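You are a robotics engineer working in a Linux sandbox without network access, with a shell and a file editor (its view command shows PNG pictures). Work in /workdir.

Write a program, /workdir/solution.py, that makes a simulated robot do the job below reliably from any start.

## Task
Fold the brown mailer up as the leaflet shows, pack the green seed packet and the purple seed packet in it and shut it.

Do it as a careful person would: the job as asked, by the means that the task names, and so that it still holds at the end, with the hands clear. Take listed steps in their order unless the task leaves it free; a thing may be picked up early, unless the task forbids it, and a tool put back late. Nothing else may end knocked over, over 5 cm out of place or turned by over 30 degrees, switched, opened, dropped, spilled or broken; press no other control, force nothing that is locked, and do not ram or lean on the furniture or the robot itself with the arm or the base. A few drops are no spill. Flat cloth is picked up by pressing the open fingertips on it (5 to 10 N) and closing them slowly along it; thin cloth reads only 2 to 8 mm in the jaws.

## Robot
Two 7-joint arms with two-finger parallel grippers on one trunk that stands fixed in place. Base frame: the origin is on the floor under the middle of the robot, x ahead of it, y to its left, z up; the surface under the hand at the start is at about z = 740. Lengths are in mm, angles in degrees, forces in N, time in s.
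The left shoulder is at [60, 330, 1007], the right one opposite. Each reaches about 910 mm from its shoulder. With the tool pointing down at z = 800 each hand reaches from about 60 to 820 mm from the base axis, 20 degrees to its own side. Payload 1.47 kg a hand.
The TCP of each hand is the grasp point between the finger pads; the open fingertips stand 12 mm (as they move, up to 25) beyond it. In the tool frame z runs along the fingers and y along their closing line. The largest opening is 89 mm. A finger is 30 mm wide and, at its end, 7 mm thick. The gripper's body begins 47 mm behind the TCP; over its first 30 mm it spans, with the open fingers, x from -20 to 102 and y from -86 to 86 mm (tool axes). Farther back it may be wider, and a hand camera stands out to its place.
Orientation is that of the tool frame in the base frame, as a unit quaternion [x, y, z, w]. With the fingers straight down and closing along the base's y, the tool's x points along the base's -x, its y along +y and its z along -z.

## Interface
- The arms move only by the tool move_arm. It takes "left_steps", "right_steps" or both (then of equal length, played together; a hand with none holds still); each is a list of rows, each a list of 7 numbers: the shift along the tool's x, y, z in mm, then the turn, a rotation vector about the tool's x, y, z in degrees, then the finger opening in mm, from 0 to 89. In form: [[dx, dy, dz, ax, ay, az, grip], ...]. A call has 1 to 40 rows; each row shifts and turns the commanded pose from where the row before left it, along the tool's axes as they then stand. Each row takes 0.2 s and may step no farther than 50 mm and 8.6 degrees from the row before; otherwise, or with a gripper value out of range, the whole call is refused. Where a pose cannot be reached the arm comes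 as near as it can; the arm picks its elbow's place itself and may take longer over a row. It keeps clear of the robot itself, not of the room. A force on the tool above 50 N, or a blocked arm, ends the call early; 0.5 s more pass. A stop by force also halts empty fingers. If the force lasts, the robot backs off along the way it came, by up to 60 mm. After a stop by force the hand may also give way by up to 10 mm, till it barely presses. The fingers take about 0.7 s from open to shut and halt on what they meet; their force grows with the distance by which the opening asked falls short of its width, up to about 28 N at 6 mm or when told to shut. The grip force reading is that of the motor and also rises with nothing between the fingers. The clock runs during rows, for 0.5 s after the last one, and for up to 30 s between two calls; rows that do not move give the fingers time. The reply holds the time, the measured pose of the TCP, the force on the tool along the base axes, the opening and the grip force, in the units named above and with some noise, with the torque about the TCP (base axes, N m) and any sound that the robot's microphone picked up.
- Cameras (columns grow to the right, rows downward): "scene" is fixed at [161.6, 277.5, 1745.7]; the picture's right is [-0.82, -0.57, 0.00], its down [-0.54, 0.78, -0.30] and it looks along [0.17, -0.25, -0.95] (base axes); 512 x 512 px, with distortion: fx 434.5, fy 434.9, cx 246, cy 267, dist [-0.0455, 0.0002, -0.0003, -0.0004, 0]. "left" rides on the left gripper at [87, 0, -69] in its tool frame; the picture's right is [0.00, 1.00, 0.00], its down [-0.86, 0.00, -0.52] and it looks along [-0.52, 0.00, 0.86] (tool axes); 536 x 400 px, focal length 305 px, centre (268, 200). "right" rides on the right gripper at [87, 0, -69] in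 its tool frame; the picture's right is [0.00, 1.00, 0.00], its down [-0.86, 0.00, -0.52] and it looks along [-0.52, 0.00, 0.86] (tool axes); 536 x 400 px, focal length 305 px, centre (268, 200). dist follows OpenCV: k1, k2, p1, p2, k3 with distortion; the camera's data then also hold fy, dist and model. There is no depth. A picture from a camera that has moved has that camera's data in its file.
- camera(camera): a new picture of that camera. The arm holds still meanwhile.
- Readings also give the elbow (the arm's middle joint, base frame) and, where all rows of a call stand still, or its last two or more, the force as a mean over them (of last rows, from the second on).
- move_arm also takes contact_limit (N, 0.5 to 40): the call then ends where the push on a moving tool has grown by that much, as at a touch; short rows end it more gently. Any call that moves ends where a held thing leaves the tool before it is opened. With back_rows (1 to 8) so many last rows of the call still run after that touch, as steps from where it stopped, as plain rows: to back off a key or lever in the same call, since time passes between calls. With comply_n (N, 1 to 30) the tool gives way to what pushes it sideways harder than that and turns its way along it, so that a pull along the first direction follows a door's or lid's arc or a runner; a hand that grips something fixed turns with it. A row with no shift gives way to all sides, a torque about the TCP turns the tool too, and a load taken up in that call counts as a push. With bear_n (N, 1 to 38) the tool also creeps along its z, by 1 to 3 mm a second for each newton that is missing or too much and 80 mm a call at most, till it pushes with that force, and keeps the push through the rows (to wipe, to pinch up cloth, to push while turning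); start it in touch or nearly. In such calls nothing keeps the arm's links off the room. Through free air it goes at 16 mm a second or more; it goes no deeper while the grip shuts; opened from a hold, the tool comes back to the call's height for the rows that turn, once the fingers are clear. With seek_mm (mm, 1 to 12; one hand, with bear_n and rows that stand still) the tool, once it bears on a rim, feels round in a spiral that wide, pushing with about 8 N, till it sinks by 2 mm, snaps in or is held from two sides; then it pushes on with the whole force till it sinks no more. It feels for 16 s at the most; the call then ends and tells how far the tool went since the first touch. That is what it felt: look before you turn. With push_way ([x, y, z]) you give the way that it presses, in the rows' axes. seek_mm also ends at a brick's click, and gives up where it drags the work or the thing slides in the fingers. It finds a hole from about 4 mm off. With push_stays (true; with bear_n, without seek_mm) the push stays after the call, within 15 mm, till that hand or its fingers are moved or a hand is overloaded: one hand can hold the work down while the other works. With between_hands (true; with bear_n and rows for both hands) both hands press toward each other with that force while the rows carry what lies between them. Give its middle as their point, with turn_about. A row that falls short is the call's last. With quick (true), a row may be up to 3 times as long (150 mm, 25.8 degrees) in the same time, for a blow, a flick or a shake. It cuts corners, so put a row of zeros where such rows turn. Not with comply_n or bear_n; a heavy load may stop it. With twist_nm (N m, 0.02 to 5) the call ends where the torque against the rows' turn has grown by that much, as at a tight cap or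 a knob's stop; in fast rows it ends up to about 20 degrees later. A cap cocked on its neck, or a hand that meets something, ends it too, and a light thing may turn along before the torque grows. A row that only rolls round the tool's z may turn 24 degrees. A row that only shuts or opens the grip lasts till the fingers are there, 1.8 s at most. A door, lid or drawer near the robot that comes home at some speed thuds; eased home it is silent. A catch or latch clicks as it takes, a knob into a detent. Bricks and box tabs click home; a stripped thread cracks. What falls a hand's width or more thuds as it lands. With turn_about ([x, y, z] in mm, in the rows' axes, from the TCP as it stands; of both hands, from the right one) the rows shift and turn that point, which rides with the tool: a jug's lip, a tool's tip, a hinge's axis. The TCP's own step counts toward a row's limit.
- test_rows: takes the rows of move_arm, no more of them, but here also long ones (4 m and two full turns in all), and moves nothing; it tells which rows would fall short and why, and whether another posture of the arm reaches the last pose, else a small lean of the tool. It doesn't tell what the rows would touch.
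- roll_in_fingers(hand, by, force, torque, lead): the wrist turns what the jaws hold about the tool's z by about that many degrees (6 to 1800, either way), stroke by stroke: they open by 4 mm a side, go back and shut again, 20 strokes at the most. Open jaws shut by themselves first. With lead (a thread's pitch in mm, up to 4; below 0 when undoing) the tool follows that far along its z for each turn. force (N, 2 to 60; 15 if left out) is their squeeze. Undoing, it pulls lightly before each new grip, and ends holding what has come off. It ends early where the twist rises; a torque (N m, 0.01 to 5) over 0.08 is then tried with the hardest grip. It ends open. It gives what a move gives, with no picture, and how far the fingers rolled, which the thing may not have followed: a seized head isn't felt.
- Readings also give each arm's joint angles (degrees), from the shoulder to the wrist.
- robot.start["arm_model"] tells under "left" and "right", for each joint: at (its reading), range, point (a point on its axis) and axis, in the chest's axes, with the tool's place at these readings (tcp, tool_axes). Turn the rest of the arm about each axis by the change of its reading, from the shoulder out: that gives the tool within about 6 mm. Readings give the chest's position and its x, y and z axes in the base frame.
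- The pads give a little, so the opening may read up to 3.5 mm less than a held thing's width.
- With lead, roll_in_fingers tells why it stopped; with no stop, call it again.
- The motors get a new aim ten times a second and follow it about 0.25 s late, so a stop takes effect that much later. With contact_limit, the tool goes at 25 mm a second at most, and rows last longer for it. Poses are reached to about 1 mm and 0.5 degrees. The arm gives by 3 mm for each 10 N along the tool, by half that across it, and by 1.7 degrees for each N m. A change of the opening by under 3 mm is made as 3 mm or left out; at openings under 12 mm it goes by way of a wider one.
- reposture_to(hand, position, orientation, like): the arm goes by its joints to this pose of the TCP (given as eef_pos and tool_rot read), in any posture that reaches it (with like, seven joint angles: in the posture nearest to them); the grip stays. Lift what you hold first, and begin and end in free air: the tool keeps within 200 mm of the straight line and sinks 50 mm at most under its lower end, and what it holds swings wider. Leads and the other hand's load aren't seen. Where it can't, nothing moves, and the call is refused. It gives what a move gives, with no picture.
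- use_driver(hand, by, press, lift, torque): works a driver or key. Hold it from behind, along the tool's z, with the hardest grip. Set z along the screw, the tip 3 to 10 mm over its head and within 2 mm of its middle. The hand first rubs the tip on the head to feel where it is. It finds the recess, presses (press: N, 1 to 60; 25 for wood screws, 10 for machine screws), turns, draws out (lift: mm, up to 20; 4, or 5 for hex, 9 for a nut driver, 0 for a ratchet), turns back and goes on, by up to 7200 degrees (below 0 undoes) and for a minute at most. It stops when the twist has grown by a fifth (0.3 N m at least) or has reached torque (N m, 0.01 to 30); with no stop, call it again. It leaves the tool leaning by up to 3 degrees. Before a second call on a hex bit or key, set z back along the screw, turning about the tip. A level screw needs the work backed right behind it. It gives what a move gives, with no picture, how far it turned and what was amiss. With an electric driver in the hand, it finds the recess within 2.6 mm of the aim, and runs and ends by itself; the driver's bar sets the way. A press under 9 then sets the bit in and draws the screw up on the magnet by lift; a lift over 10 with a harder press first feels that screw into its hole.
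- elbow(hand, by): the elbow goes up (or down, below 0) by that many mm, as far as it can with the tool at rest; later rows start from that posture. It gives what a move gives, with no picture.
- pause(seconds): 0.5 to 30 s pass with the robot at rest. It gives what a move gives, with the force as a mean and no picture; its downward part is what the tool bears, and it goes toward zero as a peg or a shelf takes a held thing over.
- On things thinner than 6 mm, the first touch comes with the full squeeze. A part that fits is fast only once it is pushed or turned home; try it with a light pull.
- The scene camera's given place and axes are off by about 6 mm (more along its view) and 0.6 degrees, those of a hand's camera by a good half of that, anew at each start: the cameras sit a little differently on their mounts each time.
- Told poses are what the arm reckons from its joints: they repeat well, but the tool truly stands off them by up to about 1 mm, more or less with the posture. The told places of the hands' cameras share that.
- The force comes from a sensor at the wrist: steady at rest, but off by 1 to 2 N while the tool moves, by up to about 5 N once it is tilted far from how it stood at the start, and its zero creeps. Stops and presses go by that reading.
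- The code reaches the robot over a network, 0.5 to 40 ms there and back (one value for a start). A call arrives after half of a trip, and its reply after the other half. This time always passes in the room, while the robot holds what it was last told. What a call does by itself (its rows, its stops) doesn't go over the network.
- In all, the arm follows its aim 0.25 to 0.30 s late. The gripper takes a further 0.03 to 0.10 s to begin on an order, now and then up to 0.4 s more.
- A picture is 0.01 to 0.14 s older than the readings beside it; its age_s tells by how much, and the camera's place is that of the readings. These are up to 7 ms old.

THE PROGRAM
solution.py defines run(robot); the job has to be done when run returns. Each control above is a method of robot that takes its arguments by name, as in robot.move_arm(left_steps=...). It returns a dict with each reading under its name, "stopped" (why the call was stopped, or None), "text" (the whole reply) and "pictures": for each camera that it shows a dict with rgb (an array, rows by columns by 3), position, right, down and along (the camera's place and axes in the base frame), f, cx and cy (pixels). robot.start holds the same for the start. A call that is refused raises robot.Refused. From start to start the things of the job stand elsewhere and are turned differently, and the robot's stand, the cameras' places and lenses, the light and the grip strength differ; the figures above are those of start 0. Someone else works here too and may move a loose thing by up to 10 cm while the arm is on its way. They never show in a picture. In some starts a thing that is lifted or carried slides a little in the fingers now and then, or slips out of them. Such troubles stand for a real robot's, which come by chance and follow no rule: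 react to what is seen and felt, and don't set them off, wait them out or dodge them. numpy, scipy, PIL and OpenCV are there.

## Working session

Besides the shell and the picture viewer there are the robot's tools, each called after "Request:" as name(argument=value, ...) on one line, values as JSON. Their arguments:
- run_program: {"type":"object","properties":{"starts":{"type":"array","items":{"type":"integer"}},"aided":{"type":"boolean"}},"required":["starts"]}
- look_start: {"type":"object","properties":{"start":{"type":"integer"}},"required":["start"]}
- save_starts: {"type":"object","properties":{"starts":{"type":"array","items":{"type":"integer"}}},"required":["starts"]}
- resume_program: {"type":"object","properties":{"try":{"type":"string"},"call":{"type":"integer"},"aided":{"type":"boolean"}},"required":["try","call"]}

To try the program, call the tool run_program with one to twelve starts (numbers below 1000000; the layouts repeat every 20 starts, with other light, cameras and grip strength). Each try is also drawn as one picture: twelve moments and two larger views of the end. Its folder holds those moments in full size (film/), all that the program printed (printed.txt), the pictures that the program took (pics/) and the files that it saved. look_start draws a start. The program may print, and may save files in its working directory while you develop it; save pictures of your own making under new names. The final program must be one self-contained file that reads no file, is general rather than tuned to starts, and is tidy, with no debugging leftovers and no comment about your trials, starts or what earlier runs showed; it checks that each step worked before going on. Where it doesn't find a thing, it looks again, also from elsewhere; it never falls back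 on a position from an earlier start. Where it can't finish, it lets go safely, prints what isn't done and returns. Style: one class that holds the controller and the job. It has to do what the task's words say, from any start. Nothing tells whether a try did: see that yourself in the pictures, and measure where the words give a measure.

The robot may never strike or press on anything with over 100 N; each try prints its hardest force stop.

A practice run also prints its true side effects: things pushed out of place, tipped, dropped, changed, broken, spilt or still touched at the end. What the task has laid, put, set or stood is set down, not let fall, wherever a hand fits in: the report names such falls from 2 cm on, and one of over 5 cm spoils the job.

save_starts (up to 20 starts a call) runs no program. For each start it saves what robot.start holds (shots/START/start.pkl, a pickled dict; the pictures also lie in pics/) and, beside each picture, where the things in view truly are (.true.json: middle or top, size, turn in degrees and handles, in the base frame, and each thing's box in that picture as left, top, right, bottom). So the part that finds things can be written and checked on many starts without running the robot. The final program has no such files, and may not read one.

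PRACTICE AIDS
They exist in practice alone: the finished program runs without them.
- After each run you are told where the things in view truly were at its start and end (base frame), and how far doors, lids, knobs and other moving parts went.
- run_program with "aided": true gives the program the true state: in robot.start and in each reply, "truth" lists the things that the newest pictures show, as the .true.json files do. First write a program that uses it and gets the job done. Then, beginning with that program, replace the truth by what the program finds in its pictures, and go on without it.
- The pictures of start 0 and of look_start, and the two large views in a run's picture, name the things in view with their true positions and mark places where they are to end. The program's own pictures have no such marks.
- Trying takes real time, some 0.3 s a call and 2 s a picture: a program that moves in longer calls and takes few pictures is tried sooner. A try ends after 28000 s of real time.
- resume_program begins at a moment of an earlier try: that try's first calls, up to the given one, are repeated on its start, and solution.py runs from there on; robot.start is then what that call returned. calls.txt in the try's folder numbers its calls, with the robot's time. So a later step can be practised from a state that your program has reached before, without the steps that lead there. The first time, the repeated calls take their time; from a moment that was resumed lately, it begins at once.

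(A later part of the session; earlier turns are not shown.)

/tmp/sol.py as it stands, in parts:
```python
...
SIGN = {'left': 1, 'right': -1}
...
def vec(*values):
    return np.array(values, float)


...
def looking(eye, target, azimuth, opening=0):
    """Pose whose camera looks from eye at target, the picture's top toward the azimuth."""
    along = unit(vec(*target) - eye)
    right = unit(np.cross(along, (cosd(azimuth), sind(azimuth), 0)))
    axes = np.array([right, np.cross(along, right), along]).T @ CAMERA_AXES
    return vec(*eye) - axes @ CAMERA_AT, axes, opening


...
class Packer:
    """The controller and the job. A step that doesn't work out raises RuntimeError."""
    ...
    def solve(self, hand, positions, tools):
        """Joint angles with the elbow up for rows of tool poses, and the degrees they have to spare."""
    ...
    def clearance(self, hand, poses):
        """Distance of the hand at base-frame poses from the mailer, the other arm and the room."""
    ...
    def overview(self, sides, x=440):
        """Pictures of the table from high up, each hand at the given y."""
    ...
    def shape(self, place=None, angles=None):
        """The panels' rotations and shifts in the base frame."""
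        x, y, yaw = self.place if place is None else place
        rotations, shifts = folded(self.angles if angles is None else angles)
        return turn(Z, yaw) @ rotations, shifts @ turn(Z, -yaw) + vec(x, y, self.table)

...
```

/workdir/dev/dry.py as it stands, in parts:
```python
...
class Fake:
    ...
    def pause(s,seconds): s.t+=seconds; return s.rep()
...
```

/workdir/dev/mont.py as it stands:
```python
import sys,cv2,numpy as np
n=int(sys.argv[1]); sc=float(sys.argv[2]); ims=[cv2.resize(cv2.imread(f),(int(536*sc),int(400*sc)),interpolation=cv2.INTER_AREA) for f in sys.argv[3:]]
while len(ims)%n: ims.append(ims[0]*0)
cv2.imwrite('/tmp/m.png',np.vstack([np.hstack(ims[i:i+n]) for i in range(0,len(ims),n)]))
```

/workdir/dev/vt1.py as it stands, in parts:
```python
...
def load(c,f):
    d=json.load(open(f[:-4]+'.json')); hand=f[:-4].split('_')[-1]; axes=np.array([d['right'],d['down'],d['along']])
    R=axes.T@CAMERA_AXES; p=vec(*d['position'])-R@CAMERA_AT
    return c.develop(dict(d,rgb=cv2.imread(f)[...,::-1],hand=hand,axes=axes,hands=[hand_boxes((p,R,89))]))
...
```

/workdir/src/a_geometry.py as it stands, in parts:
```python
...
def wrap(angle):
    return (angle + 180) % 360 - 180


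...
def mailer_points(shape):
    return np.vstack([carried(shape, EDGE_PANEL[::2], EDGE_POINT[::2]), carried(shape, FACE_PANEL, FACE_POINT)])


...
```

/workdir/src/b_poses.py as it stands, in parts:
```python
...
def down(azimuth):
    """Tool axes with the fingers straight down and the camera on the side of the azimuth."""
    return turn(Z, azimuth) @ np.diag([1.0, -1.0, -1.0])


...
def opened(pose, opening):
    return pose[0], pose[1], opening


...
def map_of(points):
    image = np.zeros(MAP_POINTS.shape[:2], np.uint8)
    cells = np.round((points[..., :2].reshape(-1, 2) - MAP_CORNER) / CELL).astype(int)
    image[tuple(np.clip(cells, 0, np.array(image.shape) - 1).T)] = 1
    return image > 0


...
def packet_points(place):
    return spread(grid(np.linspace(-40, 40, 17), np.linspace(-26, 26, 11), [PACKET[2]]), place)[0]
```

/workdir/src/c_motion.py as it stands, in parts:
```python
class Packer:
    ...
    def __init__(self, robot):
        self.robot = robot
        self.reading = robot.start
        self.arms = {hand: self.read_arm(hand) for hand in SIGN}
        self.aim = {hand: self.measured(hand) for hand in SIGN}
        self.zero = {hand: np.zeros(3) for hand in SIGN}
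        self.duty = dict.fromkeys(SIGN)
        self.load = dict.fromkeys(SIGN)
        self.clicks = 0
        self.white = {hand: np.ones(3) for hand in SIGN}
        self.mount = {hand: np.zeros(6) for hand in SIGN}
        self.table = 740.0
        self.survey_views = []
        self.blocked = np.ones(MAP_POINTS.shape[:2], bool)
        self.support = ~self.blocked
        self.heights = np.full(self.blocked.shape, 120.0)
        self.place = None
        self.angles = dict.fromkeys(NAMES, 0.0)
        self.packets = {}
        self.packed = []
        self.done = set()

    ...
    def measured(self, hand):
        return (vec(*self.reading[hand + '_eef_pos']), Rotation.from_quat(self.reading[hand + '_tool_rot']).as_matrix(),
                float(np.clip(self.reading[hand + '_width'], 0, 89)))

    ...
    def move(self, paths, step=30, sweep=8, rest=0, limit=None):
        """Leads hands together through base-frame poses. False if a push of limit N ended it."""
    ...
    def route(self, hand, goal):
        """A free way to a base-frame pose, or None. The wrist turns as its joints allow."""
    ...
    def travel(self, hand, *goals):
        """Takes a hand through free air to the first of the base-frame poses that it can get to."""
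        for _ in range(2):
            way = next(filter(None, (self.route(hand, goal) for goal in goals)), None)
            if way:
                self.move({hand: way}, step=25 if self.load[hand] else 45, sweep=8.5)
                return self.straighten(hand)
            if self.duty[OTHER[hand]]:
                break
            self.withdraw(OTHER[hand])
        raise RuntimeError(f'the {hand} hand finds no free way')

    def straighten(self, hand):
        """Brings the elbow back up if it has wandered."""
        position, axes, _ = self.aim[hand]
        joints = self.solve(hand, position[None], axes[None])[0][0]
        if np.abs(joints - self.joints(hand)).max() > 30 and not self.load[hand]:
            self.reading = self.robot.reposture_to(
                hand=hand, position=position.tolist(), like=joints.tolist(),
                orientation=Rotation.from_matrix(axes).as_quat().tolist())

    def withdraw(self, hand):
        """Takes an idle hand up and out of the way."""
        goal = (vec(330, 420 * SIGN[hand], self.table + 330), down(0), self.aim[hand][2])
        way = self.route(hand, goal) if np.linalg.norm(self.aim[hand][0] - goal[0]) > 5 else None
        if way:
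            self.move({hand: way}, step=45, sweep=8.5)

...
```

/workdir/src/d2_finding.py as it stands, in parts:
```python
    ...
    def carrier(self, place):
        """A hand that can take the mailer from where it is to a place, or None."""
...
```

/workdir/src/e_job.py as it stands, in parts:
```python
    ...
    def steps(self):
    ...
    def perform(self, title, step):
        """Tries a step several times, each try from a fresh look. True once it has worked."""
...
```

View /workdir/pics/leaf.png

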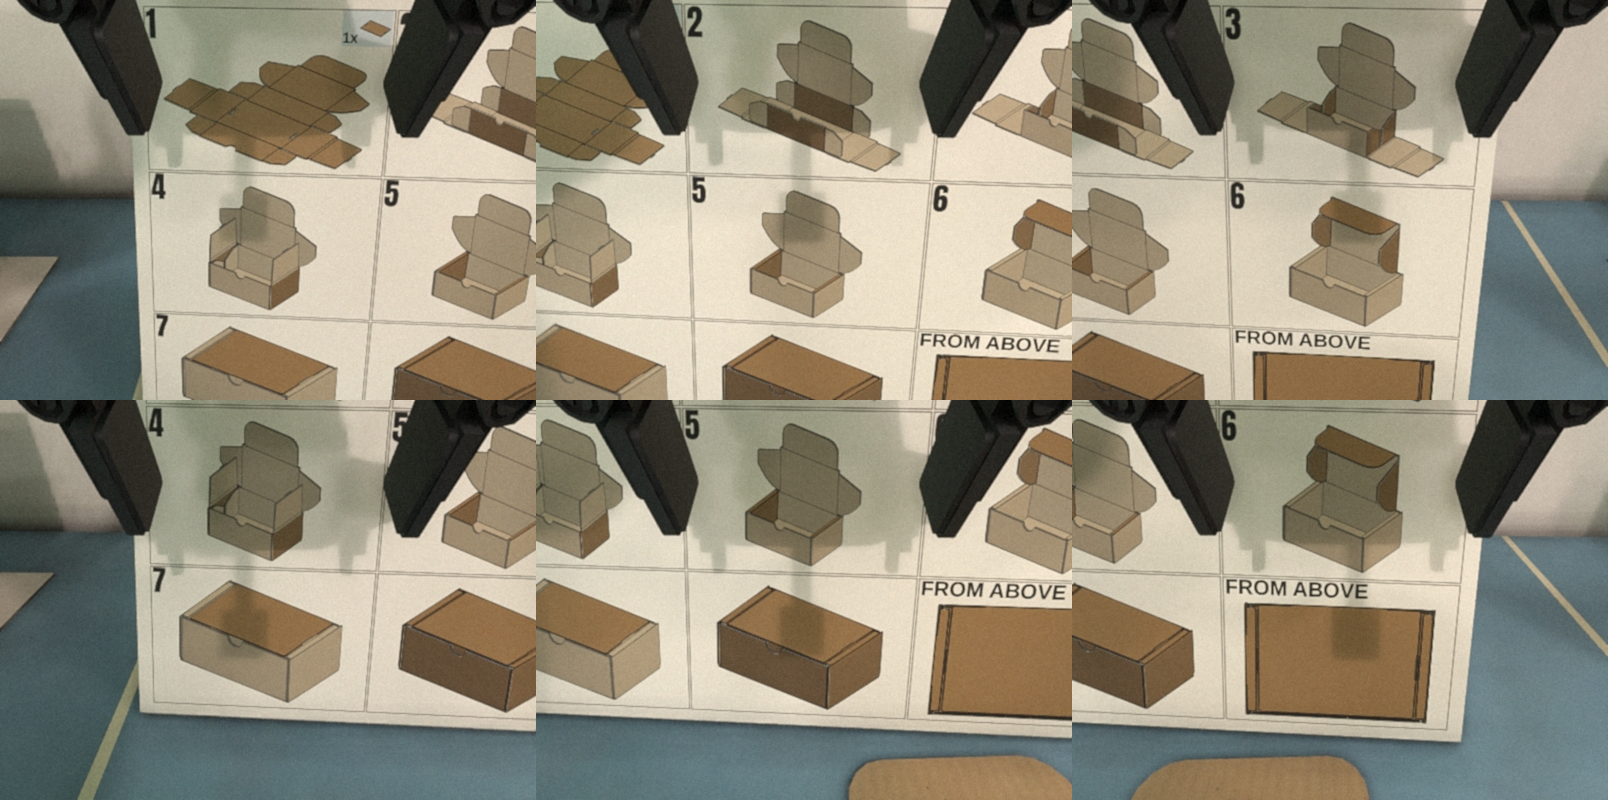

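```bash
cd /workdir; python - <<'E'
import pickle
st=pickle.load(open('shots/7/start.pkl','rb'))
print(st.keys()); 
for k,v in st['pictures'].items(): print(k, {a:(b if a!='rgb' else b.shape) for a,b in v.items()})
E
cat shots/7/pics/*scene*.true.json | head -c 2500; grep -n "truth\|def tr" dev/lib1.py | head; tail -5 runs/038_start7/calls.txt
```

```text
dict_keys(['stopped', 'text', 'time_s', 'left_eef_pos', 'left_tool_rot', 'left_wrist_force', 'left_wrist_torque', 'left_width', 'left_finger_force', 'left_joint angles', 'left_elbow', 'right_eef_pos', 'right_tool_rot', 'right_wrist_force', 'right_wrist_torque', 'right_width', 'right_finger_force', 'right_joint angles', 'right_elbow', 'chest position', 'chest axes', 'pictures', 'arm_model'])
scene {'position': array([ -32.4, -260.2, 1612.8]), 'right': array([ 0.6848, -0.7288,  0.    ]), 'down': array([-0.5989, -0.5628, -0.5697]), 'along': array([ 0.4152,  0.3901, -0.8218]), 'f': 540.0, 'cx': 246.0, 'cy': 267.0, 'fy': 540.5, 'dist': array([-0.0455,  0.0002, -0.0003, -0.0004,  0.    ]), 'model': 'radial', 'age_s': 0.079, 'rgb': (512, 512, 3)}
right {'position': array([ 360.8, -121.5, 1121.6]), 'right': array([-1.0e-04,  1.0e+00,  1.1e-03]), 'down': array([ 8.551e-01, -5.000e-04,  5.186e-01]), 'along': array([ 0.5186,  0.0009, -0.8551]), 'f': 305.0, 'cx': 268.0, 'cy': 200.0, 'age_s': 0.028, 'rgb': (400, 536, 3)}
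left {'position': array([ 351.5,  306.1, 1096.1]), 'right': array([-3.e-04,  1.e+00, -2.e-04]), 'down': array([8.547e-01, 3.000e-04, 5.191e-01]), 'along': array([ 0.5191, -0.    , -0.8547]), 'f': 305.0, 'cx': 268.0, 'cy': 200.0, 'age_s': 0.048, 'rgb': (400, 536, 3)}
{"time_s": 0.0, "things": [{"name": "brown mailer", "centre": [341.0, 143.0, 741.0], "size": [156.0, 98.0, 3.0], "yaw": -88.0, "tilt": 0, "foot_top_z": [740.0, 743.0], "box": [178, 251, 275, 330]}, {"name": "seed packet", "centre": [246.0, -74.0, 749.0], "size": [52.0, 80.0, 18.0], "yaw": -6.0, "tilt": 0, "foot_top_z": [740.0, 758.0], "box": [252, 369, 308, 427]}, {"name": "brown mailer inside", "top": [345.0, 143.0, 743.0], "size": [112.0, 71.0], "yaw": -88.0}, {"name": "seed packet", "centre": [463.0, -40.0, 749.0], "size": [52.0, 80.0, 18.0], "yaw": -101.0, "tilt": 0, "foot_top_z": [740.0, 758.0], "box": [318, 281, 370, 326]}, {"name": "drive brush", "centre": [436.0, -173.0, 769.0], "size": [42.0, 42.0, 214.0], "yaw": -90.0, "tilt": 90, "foot_top_z": [747.0, 791.0], "box": [356, 311, 434, 400]}, {"name": "brown mailer left back ear", "centre": [416.0, 242.0, 741.0], "handles": [[411.0, 258.0, 741.0]], "moves": "turns", "axis": [1.0, 0.04, 0.0], "pivot": [419.0, 221.0, 741.0], "now": 0.0, "shut_open": [90.0, 0.0], "box": [201, 227, 235, 250]}, {"name": "brown mailer left lid wing", "centre": [495.0, 238.0, 741.0], "handles": [[504.0, 260.0, 741.0]], "moves": "turns", "axis": [1.0, 0.04, 0.0], "pivot": [495.0, 216.0, 741.0], "now": 0.0, "shut_open": [90.0, 0.0], "box": [233, 203, 267, 233]}, {"name": "brown mailer left wall top", "centre": [336.0, 286.0, 741.0], "moves": "turns", "axis": [1.0, 0.04, 0.0], "pivot": [336.0, 282.0, 741.0], "now": -0.0, "shut_open": [90.0, 0.0], "box": [155, 233, 191, 264]}, {"name":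 "brown mailer left inner wall", "centre": [335.0, 319.0, 741.0], "handles": [[334.0, 341.0, 741.0]], "moves": "turns", "axis": [1.0, 0.04, 0.0], "pivot": [336.0, 289.0, 741.0], "now": -0.0, "shut_open": [90.0, 0.0], "box": [136, 219, 188, 261]}, {"name": "brown mailer left outer wall", "centre": [337.0, 252.0, 741.0], "moves": "turns", "axis": [1.0, 0.04, 0.0], "pivot": [338.0, 221.0, 741.0], "now": -0.0, "shut_open": [90.0, 0.0], "box": [156, 233, 214, 282]}, {"name": "short brush", "centre": [420.0, -241.0, 769.0], "size": [42.0, 42.0, 183.0], "yaw": -90.0, "tilt": 90, "foot_top_z": [747.0, 791.0], "box": [390, 347, 457, 428]}, {"name": "divider", "centre": [395.0, 511.0, 789.0], "size": [114.0, 7.0, 82.0], "yaw": 0.0, "tilt": 0, "foot_top_z": [748.0, 830.0], "box": [94, 133, 144, 188]}, {"name": "roller rest", "centre": [420.0, -206.0, 747.0], "size": [116.0, 150.0, 13.0], "yaw": -90.0, "tilt": 0, "foot_top_z": [740.0, 753.0], "box": [351, 32115:        r = s.r.camera(camera=c); s.truth = r.get('truth')
118:        s.cam(c); t = s.truth
151:        s.show(cam); t = s.truth['things'] if isinstance(s.truth, dict) else s.truth
437 644.4 s move_arm
438 644.4 s camera
439 654.9 s pause
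440 655.0 s camera
441 655.0 s camera
```

```bash
cd /workdir; python - <<'E'
import json
print([t['name'] for t in json.load(open('shots/7/pics/000_scene.true.json'))['things']])
E
cat > dev/tail.py <<'E'


# ======================================================================= development harness
import base64, pickle, time, traceback, zlib
np.set_printoptions(precision=1, suppress=True, linewidth=200)
TRUE_NAME = {'lid wing': 'wing', 'wall top': 'rim', 'outer wall': 'wall', 'tuck flap': 'flap', 'tuck': 'flap'}
SHORT = lambda n: ''.join(w[0] for w in n.split()).upper().replace('LW', 'LWi' if 'wing' in n else 'LW').replace('RW', 'RWi' if 'wing' in n else 'RW')


def digest(truth):
    things = truth['things'] if isinstance(truth, dict) else (truth or [])
    out = dict(angles={}, packets=[], place=None)
    for t in things:
        n = t['name']
        if n == 'brown mailer':
            out['place'] = vec(*t['centre'][:2], wrap(t['yaw'] + 90)); out['tilt'] = t['tilt']
        elif n == 'seed packet':
            out['packets'].append((*t['centre'], t['yaw'] + 90, t['tilt']))
        elif n.startswith('brown mailer') and 'now' in t:
            n = n[13:]
            for a, b in TRUE_NAME.items():
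                n = n.replace(a, b)
            out['angles'][n] = t['now']
    return out


class Proxy:
    def __init__(s, robot, n):
        s.r, s.n, s.start, s.Refused, s.truth, s.t, s.log = robot, n, robot.start, robot.Refused, None, 0, []

    def __getattr__(s, name):
        def call(**k):
            s.n += 1
            r = getattr(s.r, name)(**k)
            s.t = r.get('time_s', s.t)
            if name == 'camera':
                s.truth = r.get('truth')
            else:
                import inspect
                where = '<'.join(f.function for f in inspect.stack(0)[1:6] if f.function not in ('move', 'go', 'nudge', 'perform', 'run', 'job'))
                s.log.append(f"{s.n} {s.t:.0f}s {where} " + ' | '.join(
                    f"{h[0]} {vec(*r[h + '_eef_pos'])} w{r[h + '_width']:.1f} F{vec(*r[h + '_wrist_force'])}" for h in SIGN) + f" {r.get('stopped') or ''} {'CLICK' * ('click' in r['text'])}")
                if r.get('stopped') and 'contact_limit' not in k or 'heard' in r['text'] or 'out of reach' in r['text']:
                    t = r['text']
                    print(f"  [{s.n}] {where}: stopped={r.get('stopped')}", t[t.find('heard'):][:40].split('\n')[0] if 'heard' in t else '', t[:200] if 'out of reach' in t else '')
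            return r
        return call


class Dev(Packer):
    KEYS = ('arms', 'aim', 'zero', 'duty', 'load', 'clicks', 'white', 'mount', 'table', 'blocked', 'support', 'heights', 'place', 'angles', 'packets', 'packed', 'done')

    def read_arm(self, hand):
        return None if STATE else super().read_arm(hand)

    def snap(self, hand):
        view = super().snap(hand)
        view['n'] = self.robot.n
        self.seen.append(dict(n=self.robot.n, hand=hand, hands=view['hands'], truth=digest(self.robot.truth), poses={h: self.measured(h) for h in SIGN},
                              **pickle.loads(pickle.dumps({k: getattr(self, k) for k in ('place', 'angles', 'mount', 'white', 'table', 'packets', 'packed', 'load')}))))
        return view

    def fit(self, *a, **k):
        self.q = super().fit(*a, **k)
        return self.q

    def compare(self, text):
        t = digest(self.robot.truth)
        text += f' q={self.q:.2f} at {self.place}'
        if t['place'] is not None:
            text += f" err {self.place - t['place']}" + (f" tilt {t['tilt']}" if t['tilt'] else '')
        text += ' ' + ' '.join(f"{SHORT(n)}={self.angles[n]:.0f}/{a:.0f}" for n, a in t['angles'].items() if abs(self.angles[n] - a) > 3.5 or n in self.asked)
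        if not t['angles']:
            text += ' '.join(f"{SHORT(n)}={self.angles[n]:.0f}" for n in self.asked)
        print(text)

    def glance(self, hand, *folds):
        ok = super().glance(hand, *folds)
        self.asked = [f[0] for f in folds]
        self.seen[-1]['folds'] = folds
        self.compare(f"  [{self.robot.n}] {hand[0]} {'sees' if ok else 'FAILS'}")
        return ok

    def calibrate(self):
        try:
            super().calibrate()
        finally:
            self.asked = []
            self.compare(f"  calibrated table {self.table:.1f} {self.mount['left']} {self.mount['right']}")

    def bring(self, place):
        print(f'  [{self.robot.n}] bring {self.place} -> {place} by {self.carrier(place)}')
        super().bring(place)

    def park(self, colour, *a):
        print(f'  [{self.robot.n}] park {colour} from {self.packets[colour]}')
        super().park(colour, *a)
        print(f'  [{self.robot.n}] parked at {self.packets[colour]}', digest(self.robot.truth)['packets'])

    def slide_in_hand(self, hand):
        r = super().slide_in_hand(hand)
        print(f'  [{self.robot.n}] in hand {vec(*r)}', digest(self.robot.truth)['packets'])
        return r

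    def back_off(self):
        print('    ', ' < '.join(f'{f.name}:{f.lineno}' for f in traceback.extract_tb(__import__('sys').exc_info()[2])[:0:-1] if f.name != 'call'), f'[{self.robot.n}]')
        self.fails += 1
        if self.fails > MAX_FAILS:
            raise KeyboardInterrupt
        super().back_off()

    def job(self):
        self.seen, self.fails, self.asked, self.q, first = [], 0, [], 0, 0
        if STATE:
            state = pickle.loads(zlib.decompress(base64.b64decode(STATE)))
            first, self.robot.n = state.pop('step'), state.pop('n')
            self.__dict__.update(state)
        try:
            for i, (title, step) in list(enumerate(self.steps()))[first:LAST + 1]:
                print(f'== {i} {title} call {self.robot.n} t={self.robot.t:.0f} cpu={time.process_time():.0f}')
                if not self.perform(title, step):
                    print('GAVE UP'); break
                if self.robot.log[-1].split()[0] != str(self.robot.n):
                    self.reading = self.robot.pause(seconds=0.5)
                pickle.dump({**{k: getattr(self, k) for k in self.KEYS}, 'step': i + 1, 'n': self.robot.n}, open(f'state{i + 1}.pkl', 'wb'))
                if i == 0:
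                    print('  packets', self.packets, 'white', self.white)
            else:
                if LAST >= len(self.steps()) - 1:
                    for hand in SIGN:
                        self.withdraw(hand)
                    print(f'ALL DONE t={self.robot.t:.0f} cpu={time.process_time():.0f}')
        except KeyboardInterrupt:
            print('too many failures')
        except Exception:
            print(traceback.format_exc())
        pickle.dump(self.seen, open('seen.pkl', 'wb'))
        open('log.txt', 'w').write('\n'.join(self.robot.log) + '\n')


def run(robot):
    Dev(Proxy(robot, 0)).job()
E
cat > dev/mk2.py <<'E'
"""mk2.py [last=N] [fails=N] [from=RUN:STEP] | final : builds solution.py"""
import sys, glob, zlib, base64, pickle
o = dict(a.split('=') for a in sys.argv[1:] if '=' in a)
src = ''.join(open(f'/workdir/src/{n}.py').read() for n in ('a_geometry', 'b_poses', 'c_motion', 'd2_finding', 'd_vision', 'e_job'))
if 'final' not in sys.argv:
    state = None
    if 'from' in o:
        run, step = o['from'].split(':'); raw = open(glob.glob(f'/workdir/runs/{run}*/state{step}.pkl')[0], 'rb').read()
        state = base64.b64encode(zlib.compress(raw)).decode(); print('resume', glob.glob(f'/workdir/runs/{run}*/state{step}.pkl')[0], 'call', pickle.loads(raw)['n'])
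    src += f"\nLAST = {o.get('last', 99)}\nMAX_FAILS = {o.get('fails', 0)}\nSTATE = {state!r}\n" + open('/workdir/dev/tail.py').read()
open('/workdir/solution.py', 'w').write(src); compile(src, 's', 'exec')
E
python dev/mk2.py last=0
```

```text
['brown mailer', 'seed packet', 'brown mailer inside', 'seed packet', 'drive brush', 'brown mailer left back ear', 'brown mailer left lid wing', 'brown mailer left wall top', 'brown mailer left inner wall', 'brown mailer left outer wall', 'short brush', 'divider', 'roller rest', 'brown mailer back wall', 'brown mailer lid', 'brown mailer right inner wall']
```

Request:
run_program(starts=[7], aided=true)

```text
start 7: the program ran to its end; ended at 12 s after 5 calls; force stops 0; side effects: none; picture: runs/041_start7/film.png
truly, at the start (base frame, mm): brown mailer middle [341.0, 143.0, 741.0], turned -88.0 degrees; seed packet middle [246.0, -74.0, 749.0], turned -6.0 degrees; brown mailer inside top [345.0, 143.0, 743.0], turned -88.0 degrees; seed packet middle [463.0, -40.0, 749.0], turned -101.0 degrees; drive brush middle [436.0, -173.0, 769.0], turned -90.0 degrees; brown mailer left back ear middle [416.0, 242.0, 741.0], turned to 0.0 degrees (shut 90.0, open 0.0); brown mailer left lid wing middle [495.0, 238.0, 741.0], turned to 0.0 degrees (shut 90.0, open 0.0); brown mailer left wall top middle [336.0, 286.0, 741.0], turned to -0.0 degrees (shut 90.0, open 0.0); brown mailer left inner wall middle [335.0, 319.0, 741.0], turned to -0.0 degrees (shut 90.0, open 0.0); brown mailer left outer wall middle [337.0, 252.0, 741.0], turned to -0.0 degrees (shut 90.0, open 0.0); short brush middle [420.0, -241.0, 769.0], turned -90.0 degrees; divider middle [395.0, 511.0, 789.0], turned 0.0 degrees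; roller rest middle [420.0, -206.0, 747.0], turned -90.0 degrees; brown mailer back wall middle [421.0, 146.0, 741.0], turned to -0.0 degrees (shut 90.0, open 0.0); brown mailer lid middle [499.0, 149.0, 741.0], turned to -0.0 degrees (shut 90.0, open 0.0); brown mailer right inner wall middle [348.0, -33.0, 741.0], turned to -0.0 degrees (shut 90.0, open 0.0)
truly, at the end (base frame, mm): brown mailer middle [341.0, 143.0, 741.0], turned -88.0 degrees; seed packet middle [246.0, -74.0, 749.0], turned -6.0 degrees; brown mailer inside top [345.0, 143.0, 743.0], turned -88.0 degrees; seed packet middle [463.0, -40.0, 749.0], turned -101.0 degrees; splash guard middle [316.0, -490.0, 790.0], turned -90.0 degrees; brown mailer left back ear middle [416.0, 242.0, 741.0], turned to 0.0 degrees (shut 90.0, open 0.0); brown mailer left lid wing middle [495.0, 238.0, 741.0], turned to 0.0 degrees (shut 90.0, open 0.0); brown mailer left wall top middle [336.0, 286.0, 741.0], turned to -0.0 degrees (shut 90.0, open 0.0); brown mailer left inner wall middle [335.0, 319.0, 741.0], turned to -0.0 degrees (shut 90.0, open 0.0); brown mailer left outer wall middle [337.0, 252.0, 741.0], turned to -0.0 degrees (shut 90.0, open 0.0); bearing keeper middle [309.0, -356.0, 758.0], turned 0.0 degrees; divider middle [395.0, 511.0, 789.0], turned 0.0 degrees; bearing keeper middle [257.0, -356.0, 758.0], turned 0.0 degrees; brown mailer back wall middle [421.0, 146.0, 741.0], turned to -0.0 degrees (shut 90.0, open 0.0); brusher frame middle [457.0, -393.0, 791.0], turned -90.0 degrees; brown mailer lid middle [499.0, 149.0, 741.0], turned to -0.0 degrees (shut 90.0, open 0.0)
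truly, parts that move: brown mailer left back ear turns from 90 (shut) to 0 (open) degrees: 0 at the start, 0 to 0 on the way, 0 at the end; brown mailer left lid wing turns from 90 (shut) to 0 (open) degrees: 0 at the start, 0 to 0 on the way, 0 at the end; brown mailer left wall top turns from 90 (shut) to 0 (open) degrees: -0 at the start, -0 to -0 on the way, -0 at the end; brown mailer left inner wall turns from 90 (shut) to 0 (open) degrees: -0 at the start, -0 to -0 on the way, -0 at the end; brown mailer left outer wall turns from 90 (shut) to 0 (open) degrees: -0 at the start, -0 to -0 on the way, -0 at the end; brown mailer back wall turns from 90 (shut) to 0 (open) degrees: -0 at the start, -0 to -0 on the way, -0 at the end; brown mailer lid turns from 90 (shut) to 0 (open) degrees: -0 at the start, -0 to -0 on the way, -0 at the end; brown mailer right inner wall turns from 90 (shut) to 0 (open) degrees: -0 at the start, -0 to -0 on the way, -0 at the end
== 0 find the mailer call 0 t=0 cpu=0
find the mailer: the left hand finds no free way
     travel:748 < overview:822 < survey:833 < <lambda>:1668 [5]
too many failures
```

```bash
cd /workdir; cat > dev/dry2.py <<'E'
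"""dry2.py START|RUN [first step]: kinematic dry run of src with stubbed vision and forces"""
import sys, pickle, glob, time, json
sys.path.insert(0,'/workdir/dev')
src = ''.join(open(f'/workdir/src/{n}.py').read() for n in ('a_geometry', 'b_poses', 'c_motion', 'd2_finding', 'd_vision', 'e_job'))
open('/tmp/sol.py','w').write(src); exec(compile(src,'/tmp/sol.py','exec')); np.set_printoptions(precision=1, suppress=True, linewidth=200)
class Fake:
    class Refused(Exception): pass
    def __init__(s, start):
        s.start = start; s.t = 0; s.n = 0; s.warn=[]
    def attach(s, c):
        s.c = c; s.P = {h: list(c.aim[h]) for h in SIGN}; s.q = {h: vec(*s.start[h + '_joint angles']) for h in SIGN}
    def rep(s):
        d = {'stopped': None, 'text': '', 'time_s': s.t}; s.n += 1
        for h, (p, R, g) in s.P.items():
            d.update({h + '_eef_pos': p, h + '_tool_rot': Rotation.from_matrix(R).as_quat(), h + '_width': s.width(h, g), h + '_wrist_force': [0, 0, 0], h + '_joint angles': s.q[h]})
        return d
    def width(s, h, g):
        return g
    def move_arm(s, left_steps=None, right_steps=None, **k):
        for h, rows in (('left', left_steps), ('right', right_steps)):
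            way = []
            for r in rows or []:
                assert np.linalg.norm(r[:3]) <= 50 and np.linalg.norm(r[3:6]) <= 8.6 and 0 <= r[6] <= 89, r
                p, R, g = s.P[h]; s.P[h] = [p + R @ vec(*r[:3]), R @ Rotation.from_rotvec(r[3:6], degrees=True).as_matrix(), r[6]]; way.append(s.P[h])
            if rows:
                q, spare = s.c.solve(h, np.array([w[0] for w in way]), np.array([w[1] for w in way]))
                jump = np.abs(np.diff(np.vstack([s.q[h], q])[:, 6])).max()
                if spare.min() < 2 or jump > 100:
                    import inspect
                    print('   IK', h, round(spare.min()), round(jump), q[spare.argmin()], [f.function for f in inspect.stack(0)[2:6]])
                s.q[h] = q[-1]
        s.t += .5 + .2 * len(left_steps or right_steps); return s.rep()
    def reposture_to(s, hand, position, orientation, like=None):
        s.t += 3; s.q[hand] = vec(*like); return s.rep()
    def pause(s, seconds): s.t += seconds; return s.rep()
def starter(s):
    c = Packer(Fake(pickle.load(open(f'/workdir/shots/{s}/start.pkl', 'rb')))); c.robot.attach(c); return c
E
cat > /tmp/t1.py <<'E'
exec(open('/workdir/dev/dry2.py').read())
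for s in range(20):
    c=starter(s); c.snap=lambda h:None
    try: c.overview({'right':-150,'left':270}); print(s,'ok',c.robot.t)
    except RuntimeError as e:
        print(s,e,c.aim['left'][0],c.aim['right'][0])
        for h,y in (('left',270),('right',-150)):
            eye=vec(440,y,1190); print('  ',h,c.clearance(h,[c.aim[h]]+[looking(eye,eye-Z,a,89) for a in (0,30,-30)]),c.spare(h,[looking(eye,eye-Z,a,89) for a in (0,30,-30)]))
E
python /tmp/t1.py 2>&1 | head -40
```

```text
0 the left hand finds no free way [ 432.5  313.7 1025. ] [ 330. -420. 1070.]
   left [-1000.    207.8   207.8   207.8] [31.9 41.  34.5]
   right [185.7 207.8 207.8 207.8] [40.  35.5 53.7]
1 ok 15.600000000000001
2 ok 15.600000000000001
3 ok 15.600000000000001
4 ok 15.600000000000001
5 ok 13.600000000000001
6 ok 15.600000000000001
7 the left hand finds no free way [ 438.2  305.3 1027.1] [ 330. -420. 1070.]
   left [-1000.    207.8   207.8   207.8] [31.9 41.  34.4]
   right [185.7 207.8 207.8 207.8] [40.  35.6 53.7]
8 the left hand finds no free way [ 401.9  305.2 1045.3] [ 330. -420. 1070.]
   left [-1000.    207.8   207.8   207.8] [32.  41.1 34.5]
   right [185.7 207.8 207.8 207.8] [40.  35.6 53.7]
9 ok 15.600000000000001
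10 ok 15.600000000000001
11 ok 15.600000000000001
12 ok 15.600000000000001
13 ok 15.600000000000001
14 ok 15.600000000000001
15 ok 15.600000000000001
16 the left hand finds no free way [ 539.9  340.8 1024.5] [ 330. -420. 1070.]
   left [-1000.    207.8   207.8   207.8] [32.  41.1 34.5]
   right [185.7 207.8 207.8 207.8] [40.  35.6 53.7]
17 ok 15.600000000000001
18 ok 15.600000000000001
19 the left hand finds no free way [440.9 301.3 997.1] [ 330. -420. 1070.]
   left [-1000.    207.8   207.8   207.8] [31.9 41.1 34.5]
   right [185.7 207.8 207.8 207.8] [40.  35.6 53.7]
```

```bash
cd /workdir; python - <<'E'
import pickle, numpy as np
np.set_printoptions(precision=0,suppress=True,linewidth=200)
for s in range(20):
    st=pickle.load(open(f'shots/{s}/start.pkl','rb')); print(s,*[np.array(st[k]) for k in ('left_eef_pos','left_joint angles','right_eef_pos','right_joint angles')], st['left_tool_rot'])
E
grep -n "def posture" -A22 dev/lib1.py
```

```text
0 [ 432.  314. 1025.] [  54.  -29.  -42.  127.  -20.   76. -160.] [ 385.  -71. 1058.] [  41.  -12.   -2.  115.   -0.   77. -141.] [-0.001, 1.0, 0.0, 0.0]
1 [ 367.  136. 1080.] [  61.  -25.  -23.  120.   -9.   83. -138.] [ 417. -201. 1024.] [  80.  -32.  -49.  126.  -24.   78. -139.] [0.0, 1.0, 0.0, 0.0]
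2 [491. 209. 974.] [ 106.  -34.  -77.  119.  -34.   74. -137.] [ 486. -206.  989.] [  75.  -10.  -55.  120.   -9.   67. -156.] [-0.001, 1.0, 0.0, 0.0]
3 [ 389.   39. 1064.] [  33.   -8.    8.  109.    1.   78. -140.] [ 502. -396. 1005.] [-68. -10.  56. 117.   9.  69. 164.] [0.0, 1.0, 0.0, 0.0]
4 [ 478.  238. 1003.] [  90.  -29.  -66.  120.  -27.   74. -145.] [ 444. -130. 1044.] [  55.  -10.  -26.  114.   -4.   75. -149.] [-0.001, 1.0, 0.0, 0.001]
5 [ 283.  662. 1017.] [-37. -16. -18. 124.  -5.  71. 128.] [ 385.  -73. 1059.] [  41.  -13.   -2.  115.   -0.   78. -141.] [0.0, 1.0, -0.001, 0.001]
6 [ 414.  206. 1017.] [  38.  -21.  -16.  128.   -6.   72. -155.] [ 368. -134. 1081.] [  60.  -24.  -22.  120.   -9.   83. -139.] [0.0, 1.0, 0.0, 0.0]
7 [ 438.  305. 1027.] [  71.  -36.  -52.  125.  -28.   81. -150.] [ 447. -121. 1053.] [  43.   -8.  -14.  111.   -2.   76. -150.] [0.0, 1.0, 0.0, 0.0]
8 [ 402.  305. 1045.] [  78.  -51.  -49.  127.  -36.   92. -140.] [ 388.  -48. 1072.] [  36.   -9.    4.  109.    0.   80. -140.] [0.001, 1.0, 0.001, 0.0]
9 [ 420.  195. 1039.] [  39.  -19.  -16.  124.   -5.   75. -155.] [ 448. -119.  979.] [  32.   -6.   -3.  121.   -0.   64. -151.] [-0.001, 1.0, 0.0, 0.0]
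10 [ 457.   70. 1026.] [  29.   -1.    4.  108.    0.   73. -147.] [ 380. -264. 1081.] [  74.  -45.  -40.  124.  -27.   92. -139.] [0.0, 1.0, -0.001, 0.0]
11 [ 375.  112. 1074.] [  61.  -20.  -21.  118.   -7.   81. -138.] [ 441. -217. 1010.] [  97.  -44.  -62.  123.  -38.   83. -131.] [0.0, 1.0, 0.0, 0.0]
12 [ 364.  285. 1081.] [  54.  -41.  -30.  127.  -19.   89. -150.] [ 448. -114. 1046.] [  36.   -7.   -7.  111.   -1.   75. -150.] [0.0, 1.0, 0.0, -0.001]
13 [ 448.  116. 1058.] [  41.   -7.  -12.  110.   -2.   77. -150.] [ 427. -177. 1045.] [  84.  -27.  -50.  120.  -21.   80. -139.] [0.001, 1.0, 0.0, 0.001]
14 [443. 135. 983.] [  40.   -8.  -12.  123.   -2.   65. -151.] [ 395. -241. 1067.] [  76.  -40.  -43.  124.  -26.   88. -139.] [0.0, 1.0, 0.0, 0.0]
15 [ 440.  143. 1020.] [  40.  -11.  -13.  119.   -2.   71. -152.] [ 472. -286. 1011.] [  72.  -24.  -57.  122.  -21.   73. -156.] [0.001, 1.0, 0.0, 0.0]
16 [ 540.  341. 1024.] [ 100.  -39.  -80.  105.  -38.   85. -152.] [ 442. -138. 1047.] [  83.  -17.  -50.  114.  -13.   77. -142.] [-0.001, 1.0, 0.0, 0.001]
17 [ 416.  262. 1083.] [  56.  -29.  -35.  120.  -16.   85. -153.] [ 456.  -80. 1049.] [  27.   -2.    5.  106.    0.   76. -148.] [0.0, 1.0, 0.0, 0.0]
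18 [559. 225. 986.] [ 122.  -40.  -90.  103.  -41.   80. -139.] [ 597. -208.  987.] [ -29.   21.   49.   94.  -17.   72. -156.] [-0.001, 1.0, 0.002, 0.0]
19 [441. 301. 997.] [  74.  -37.  -56.  128.  -31.   77. -148.] [ 380.  -93. 1064.] [  46.  -16.   -8.  117.   -2.   79. -141.] [-0.001, 1.0, -0.001, -0.001]
104:    def posture(s, h, T):
105-        p, R, g = T; a = s.arm[h]; best = None
106-        for j7 in (0, -120, 120):
107-            j1 = np.degrees(np.arctan2(p[1] - a.pt[0][1], p[0] - 60)) * a.ax[0][2]
108-            q, e = a.ik(p, R, [j1, 0, 0, 80, 0, 80, j7])
109-            c = e * 100 + np.abs(q[[2, 4, 6]]).sum()
110-            if best is None or c < best[0]: best = (c, q, e)
111-        s.last = s.r.reposture_to(hand=h, position=[*map(float, p)], orientation=[*map(float, Rot.from_matrix(R).as_quat())], like=[*map(float, best[1])])
112-        s.cmd[h] = (p, R)
113-        s.notes()
114-    def cam(s, c):
115-        r = s.r.camera(camera=c); s.truth = r.get('truth')
116-        return r['pictures'][c]
117-    def show(s, c='scene'):
118-        s.cam(c); t = s.truth
119-        if t is None: return
120-        t = t['things'] if isinstance(t, dict) else t
121-        ab = lambda n: ''.join(w[0] for w in n.split()[2:]).upper() if n != 'brown mailer lid' else 'lid'
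122-        now = {ab(x['name']): round(x['now']) for x in t if 'now' in x and 'mailer' in x['name']}
123-        now.update({'at': (*x['centre'], x['yaw'] + 90, x['tilt']) for x in t if x['name'] == 'brown mailer'})
124-        new = {k: v for k, v in now.items() if v != s.seen.get(k, 0)}; s.seen.update(now)
125-        print('   T', ' '.join(f'{k}={v}' for k, v in sorted(new.items())))
126-    def tare(s, h): s.zero[h] = V(*s.last[h + '_wrist_force'])
```

```bash
cd /workdir; python - <<'E'
import re
p='src/c_motion.py'; s=open(p).read()
a=s.index('    def straighten(self, hand):'); b=s.index('    def back_off(self):')
s=s[:a]+'''    def straighten(self, hand, pose):
        """Takes the arm by its joints to a pose in free air, unless its elbow is up there already."""
        position, axes, _ = pose
        joints = self.solve(hand, position[None], axes[None])[0][0]
        if np.abs(joints - self.joints(hand)).max() > 30 and not self.load[hand]:
            self.reading = self.robot.reposture_to(
                hand=hand, position=position.tolist(), like=joints.tolist(),
                orientation=Rotation.from_matrix(axes).as_quat().tolist())
            self.aim[hand] = opened(pose, self.aim[hand][2])

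    def home(self, hand):
        return vec(330, 420 * SIGN[hand], self.table + 330), down(0), self.aim[hand][2]

    def withdraw(self, hand):
        """Takes an idle hand up and out of the way."""
        goal = self.home(hand)
        way = self.route(hand, goal) if np.linalg.norm(self.aim[hand][0] - goal[0]) > 5 else None
        if way:
            self.move({hand: way}, step=45, sweep=8.5)

'''+s[b:]
s=s.replace("return self.straighten(hand)\n","return self.straighten(hand, way[-1])\n")
open(p,'w').write(s)
p='src/d2_finding.py'; s=open(p).read()
s=s.replace("""        self.place = None
        for left, right, x in""","""        self.place = None
        for hand in SIGN:
            self.straighten(hand, self.home(hand))
        for left, right, x in""")
open(p,'w').write(s)
E
python dev/mk2.py last=0
```

```text
(no output)
```

Request:
run_program(starts=[0,17], aided=true)

```text
start 0: the program ran to its end; ended at 47 s after 24 calls; force stops 0; side effects: none; picture: runs/042_start0/film.png
truly, at the start (base frame, mm): brown mailer middle [304.0, 152.0, 741.0], turned -91.0 degrees; seed packet middle [263.0, -120.0, 749.0], turned 107.0 degrees; brown mailer inside top [308.0, 152.0, 743.0], turned -91.0 degrees; seed packet middle [455.0, -80.0, 749.0], turned -162.0 degrees; brown mailer left lid wing middle [463.0, 239.0, 741.0], turned to 0.0 degrees (shut 90.0, open 0.0); brown mailer left back ear middle [384.0, 247.0, 741.0], turned to 0.0 degrees (shut 90.0, open 0.0); drive brush middle [436.0, -173.0, 769.0], turned -90.0 degrees; divider middle [395.0, 511.0, 789.0], turned 0.0 degrees; brown mailer left inner wall middle [307.0, 328.0, 741.0], turned to -0.0 degrees (shut 90.0, open 0.0); brown mailer left wall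 top middle [307.0, 295.0, 741.0], turned to -0.0 degrees (shut 90.0, open 0.0); brown mailer left outer wall middle [306.0, 261.0, 741.0], turned to -0.0 degrees (shut 90.0, open 0.0); brown mailer lid middle [462.0, 150.0, 741.0], turned to -0.0 degrees (shut 90.0, open 0.0); brown mailer back wall middle [384.0, 151.0, 741.0], turned to -0.0 degrees (shut 90.0, open 0.0); brown mailer right inner wall middle [301.0, -23.0, 741.0], turned to -0.0 degrees (shut 90.0, open 0.0); short brush middle [420.0, -241.0, 769.0], turned -90.0 degrees; brown mailer right wall top middle [302.0, 10.0, 741.0], turned to -0.0 degrees (shut 90.0, open 0.0)
truly, at the end (base frame, mm): brown mailer middle [304.0, 152.0, 741.0], turned -91.0 degrees; seed packet middle [263.0, -120.0, 749.0], turned 107.0 degrees; brown mailer inside top [308.0, 152.0, 743.0], turned -91.0 degrees; seed packet middle [455.0, -80.0, 749.0], turned -162.0 degrees; brown mailer back wall middle [384.0, 151.0, 741.0], turned to -0.0 degrees (shut 90.0, open 0.0); brown mailer right back ear middle [380.0, 55.0, 741.0], turned to 0.0 degrees (shut 90.0, open 0.0); brown mailer lid middle [462.0, 150.0, 741.0], turned to -0.0 degrees (shut 90.0, open 0.0); brown mailer right lid wing middle [460.0, 60.0, 741.0], turned to 0.0 degrees (shut 90.0, open 0.0); brown mailer right outer wall middle [302.0, 43.0, 741.0], turned to -0.0 degrees (shut 90.0, open 0.0); brown mailer right wall top middle [302.0, 10.0, 741.0], turned to -0.0 degrees (shut 90.0, open 0.0); brown mailer left back ear middle [384.0, 247.0, 741.0], turned to 0.0 degrees (shut 90.0, open 0.0); brown mailer left lid wing middle [463.0, 239.0, 741.0], turned to 0.0 degrees (shut 90.0, open 0.0); brown mailer tuck flap middle [536.0, 148.0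, 741.0], turned to -0.0 degrees (shut 90.0, open 0.0); brown mailer right inner wall middle [301.0, -23.0, 741.0], turned to -0.0 degrees (shut 90.0, open 0.0); brown mailer front wall middle [225.0, 154.0, 741.0], turned to 0.0 degrees (shut 90.0, open 0.0); brown mailer right front ear middle [224.0, 58.0, 741.0], turned to -0.0 degrees (shut 90.0, open 0.0)
truly, parts that move: brown mailer left lid wing turns from 90 (shut) to 0 (open) degrees: 0 at the start, 0 to 0 on the way, 0 at the end; brown mailer left back ear turns from 90 (shut) to 0 (open) degrees: 0 at the start, 0 to 0 on the way, 0 at the end; brown mailer left inner wall turns from 90 (shut) to 0 (open) degrees: -0 at the start, -0 to -0 on the way, -0 at the end; brown mailer left wall top turns from 90 (shut) to 0 (open) degrees: -0 at the start, -0 to -0 on the way, -0 at the end; brown mailer left outer wall turns from 90 (shut) to 0 (open) degrees: -0 at the start, -0 to -0 on the way, -0 at the end; brown mailer lid turns from 90 (shut) to 0 (open) degrees: -0 at the start, -0 to -0 on the way, -0 at the end; brown mailer back wall turns from 90 (shut) to 0 (open) degrees: -0 at the start, -0 to -0 on the way, -0 at the end; brown mailer right inner wall turns from 90 (shut) to 0 (open) degrees: -0 at the start, -0 to -0 on the way, -0 at the end
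== 0 find the mailer call 0 t=0 cpu=0
  calibrated table 740.0 [ 0.7 -1.9 -6.9  0.2 -0.   0.1] [-7.   3.4 -3.9  0.1 -0.1 -0.1] q=0.93 at [304.2 151.8  -1.1] err [ 0.2 -0.2 -0.1] 
  packets {'green': array([ 264.5, -119.8,   17. ]), 'purple': array([452.7, -82.5, 108. ])} white {'left': array([0.9, 0.9, 0.9]), 'right': array([1., 1., 1.])}

start 17: the program ran to its end; ended at 45 s after 23 calls; force stops 0; side effects: none; picture: runs/042_start17/film.png
truly, at the start (base frame, mm): brown mailer middle [439.0, 147.0, 742.0], turned -30.0 degrees; seed packet middle [397.0, -29.0, 749.0], turned -14.0 degrees; brown mailer inside top [441.0, 150.0, 743.0], turned -30.0 degrees; seed packet middle [516.0, -104.0, 749.0], turned 104.0 degrees; brown mailer right front ear middle [483.0, 31.0, 742.0], turned to -0.0 degrees (shut 90.0, open 0.0); divider middle [495.0, 411.0, 789.0], turned 0.0 degrees; brown mailer left back ear middle [394.0, 262.0, 742.0], turned to 0.0 degrees (shut 90.0, open 0.0); drive brush middle [536.0, -273.0, 769.0], turned -90.0 degrees; brown mailer left lid wing middle [439.0, 328.0, 742.0], turned to -0.0 degrees (shut 90.0, open 0.0); brown mailer back wall middle [478.0, 216.0, 742.0], turned to 0.0 degrees (shut 90.0, open 0.0); brown mailer front wall middle [399.0, 78.0, 742.0], turned to 0.0 degrees (shut 90.0, open 0.0); brown mailer left outer wall middle [344.0, 201.0, 742.0], turned to 0.0 degrees (shut 90.0, open 0.0); brown mailer lid middle [517.0, 284.0, 742.0], turned to 0.0 degrees (shut 90.0, open 0.0); brown mailer left wall top middle [315.0, 218.0, 742.0], turned to -0.0 degrees (shut 90.0, open 0.0); brown mailer right wall top middle [563.0, 76.0, 742.0], turned to 0.0 degrees (shut 90.0, open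 0.0); brown mailer right outer wall middle [533.0, 93.0, 742.0], turned to 0.0 degrees (shut 90.0, open 0.0)
truly, at the end (base frame, mm): brown mailer middle [439.0, 147.0, 742.0], turned -30.0 degrees; seed packet middle [397.0, -29.0, 749.0], turned -14.0 degrees; brown mailer inside top [441.0, 150.0, 743.0], turned -30.0 degrees; seed packet middle [516.0, -104.0, 749.0], turned 104.0 degrees; brown mailer front wall middle [399.0, 78.0, 742.0], turned to 0.0 degrees (shut 90.0, open 0.0); brown mailer right front ear middle [483.0, 31.0, 742.0], turned to -0.0 degrees (shut 90.0, open 0.0); brown mailer right outer wall middle [533.0, 93.0, 742.0], turned to 0.0 degrees (shut 90.0, open 0.0); brown mailer left front ear middle [316.0, 127.0, 742.0], turned to -0.0 degrees (shut 90.0, open 0.0); brown mailer right wall top middle [563.0, 76.0, 742.0], turned to 0.0 degrees (shut 90.0, open 0.0); brown mailer left outer wall middle [344.0, 201.0, 742.0], turned to 0.0 degrees (shut 90.0, open 0.0); brown mailer back wall middle [478.0, 216.0, 742.0], turned to 0.0 degrees (shut 90.0, open 0.0); brown mailer right back ear middle [561.0, 167.0, 742.0], turned to 0.0 degrees (shut 90.0, open 0.0); brown mailer right inner wall middle [591.0, 60.0, 742.0], turned to 0.0 degrees (shut 90.0, open 0.0); brown mailer left wall top middle [315.0, 218.0, 742.0], turned to -0.0 degrees (shut 90.0, open 0.0); brown mailer left back ear middle [394.0, 262.0, 742.0], turned to 0.0 degrees (shut 90.0, open 0.0); brown mailer left inner wall middle [286.0, 234.0, 742.0], turned to -0.0 degrees (shut 90.0, open 0.0)
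truly, parts that move: brown mailer right front ear turns from 90 (shut) to 0 (open) degrees: -0 at the start, -0 to -0 on the way, -0 at the end; brown mailer left back ear turns from 90 (shut) to 0 (open) degrees: 0 at the start, 0 to 0 on the way, 0 at the end; brown mailer left lid wing turns from 90 (shut) to 0 (open) degrees: -0 at the start, -0 to -0 on the way, -0 at the end; brown mailer back wall turns from 90 (shut) to 0 (open) degrees: 0 at the start, 0 to 0 on the way, 0 at the end; brown mailer front wall turns from 90 (shut) to 0 (open) degrees: 0 at the start, 0 to 0 on the way, 0 at the end; brown mailer left outer wall turns from 90 (shut) to 0 (open) degrees: 0 at the start, 0 to 0 on the way, 0 at the end; brown mailer lid turns from 90 (shut) to 0 (open) degrees: 0 at the start, 0 to 0 on the way, 0 at the end; brown mailer left wall top turns from 90 (shut) to 0 (open) degrees: -0 at the start, -0 to -0 on the way, -0 at the end
== 0 find the mailer call 0 t=0 cpu=0
  calibrated table 740.0 [  2.    2.  -13.3   0.1   0.1  -0.1] [ 1.   2.1 -0.1  0.5  0.2 -0.2] q=0.91 at [438.8 147.5  60.1] err [-0.2  0.5  0.1] 
  packets {'green': array([395.8, -30.1,  76. ]), 'purple': array([ 514. , -104.7,   14.5])} white {'left': array([0.9, 0.9, 0.8]), 'right': array([0.9, 0.9, 0.9])}
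```

```bash
cd /workdir; cat > dev/showmap.py <<'E'
exec(open('/workdir/dev/dry2.py').read())
ims=[]
for r in sys.argv[1:]:
    st=pickle.load(open(glob.glob(f'/workdir/runs/{r}*/state1.pkl')[0],'rb')); c=starter(0); c.__dict__.update(st)
    im=np.zeros((*c.blocked.shape,3),np.uint8); im[c.support]=(160,90,40); im[c.blocked,2]=np.uint8(np.clip(c.heights[c.blocked],0,255))
    im[map_of(mailer_points(c.shape()))]=(90,140,190)
    for p in c.packets.values(): im[map_of(packet_points(p))]=(0,220,0)
    ims.append(cv2.resize(im[:170,50:280][::-1,::-1],None,fx=3,fy=3,interpolation=cv2.INTER_NEAREST))
cv2.imwrite('/tmp/m.png',np.hstack(ims))
E
python dev/showmap.py 042_start0 042_start17; cp /tmp/m.png /tmp/m1.png; python dev/mont.py 4 0.7 $(ls runs/042_start17/pics/0*.png | grep -v 000_)
```

```text
(no output)
```

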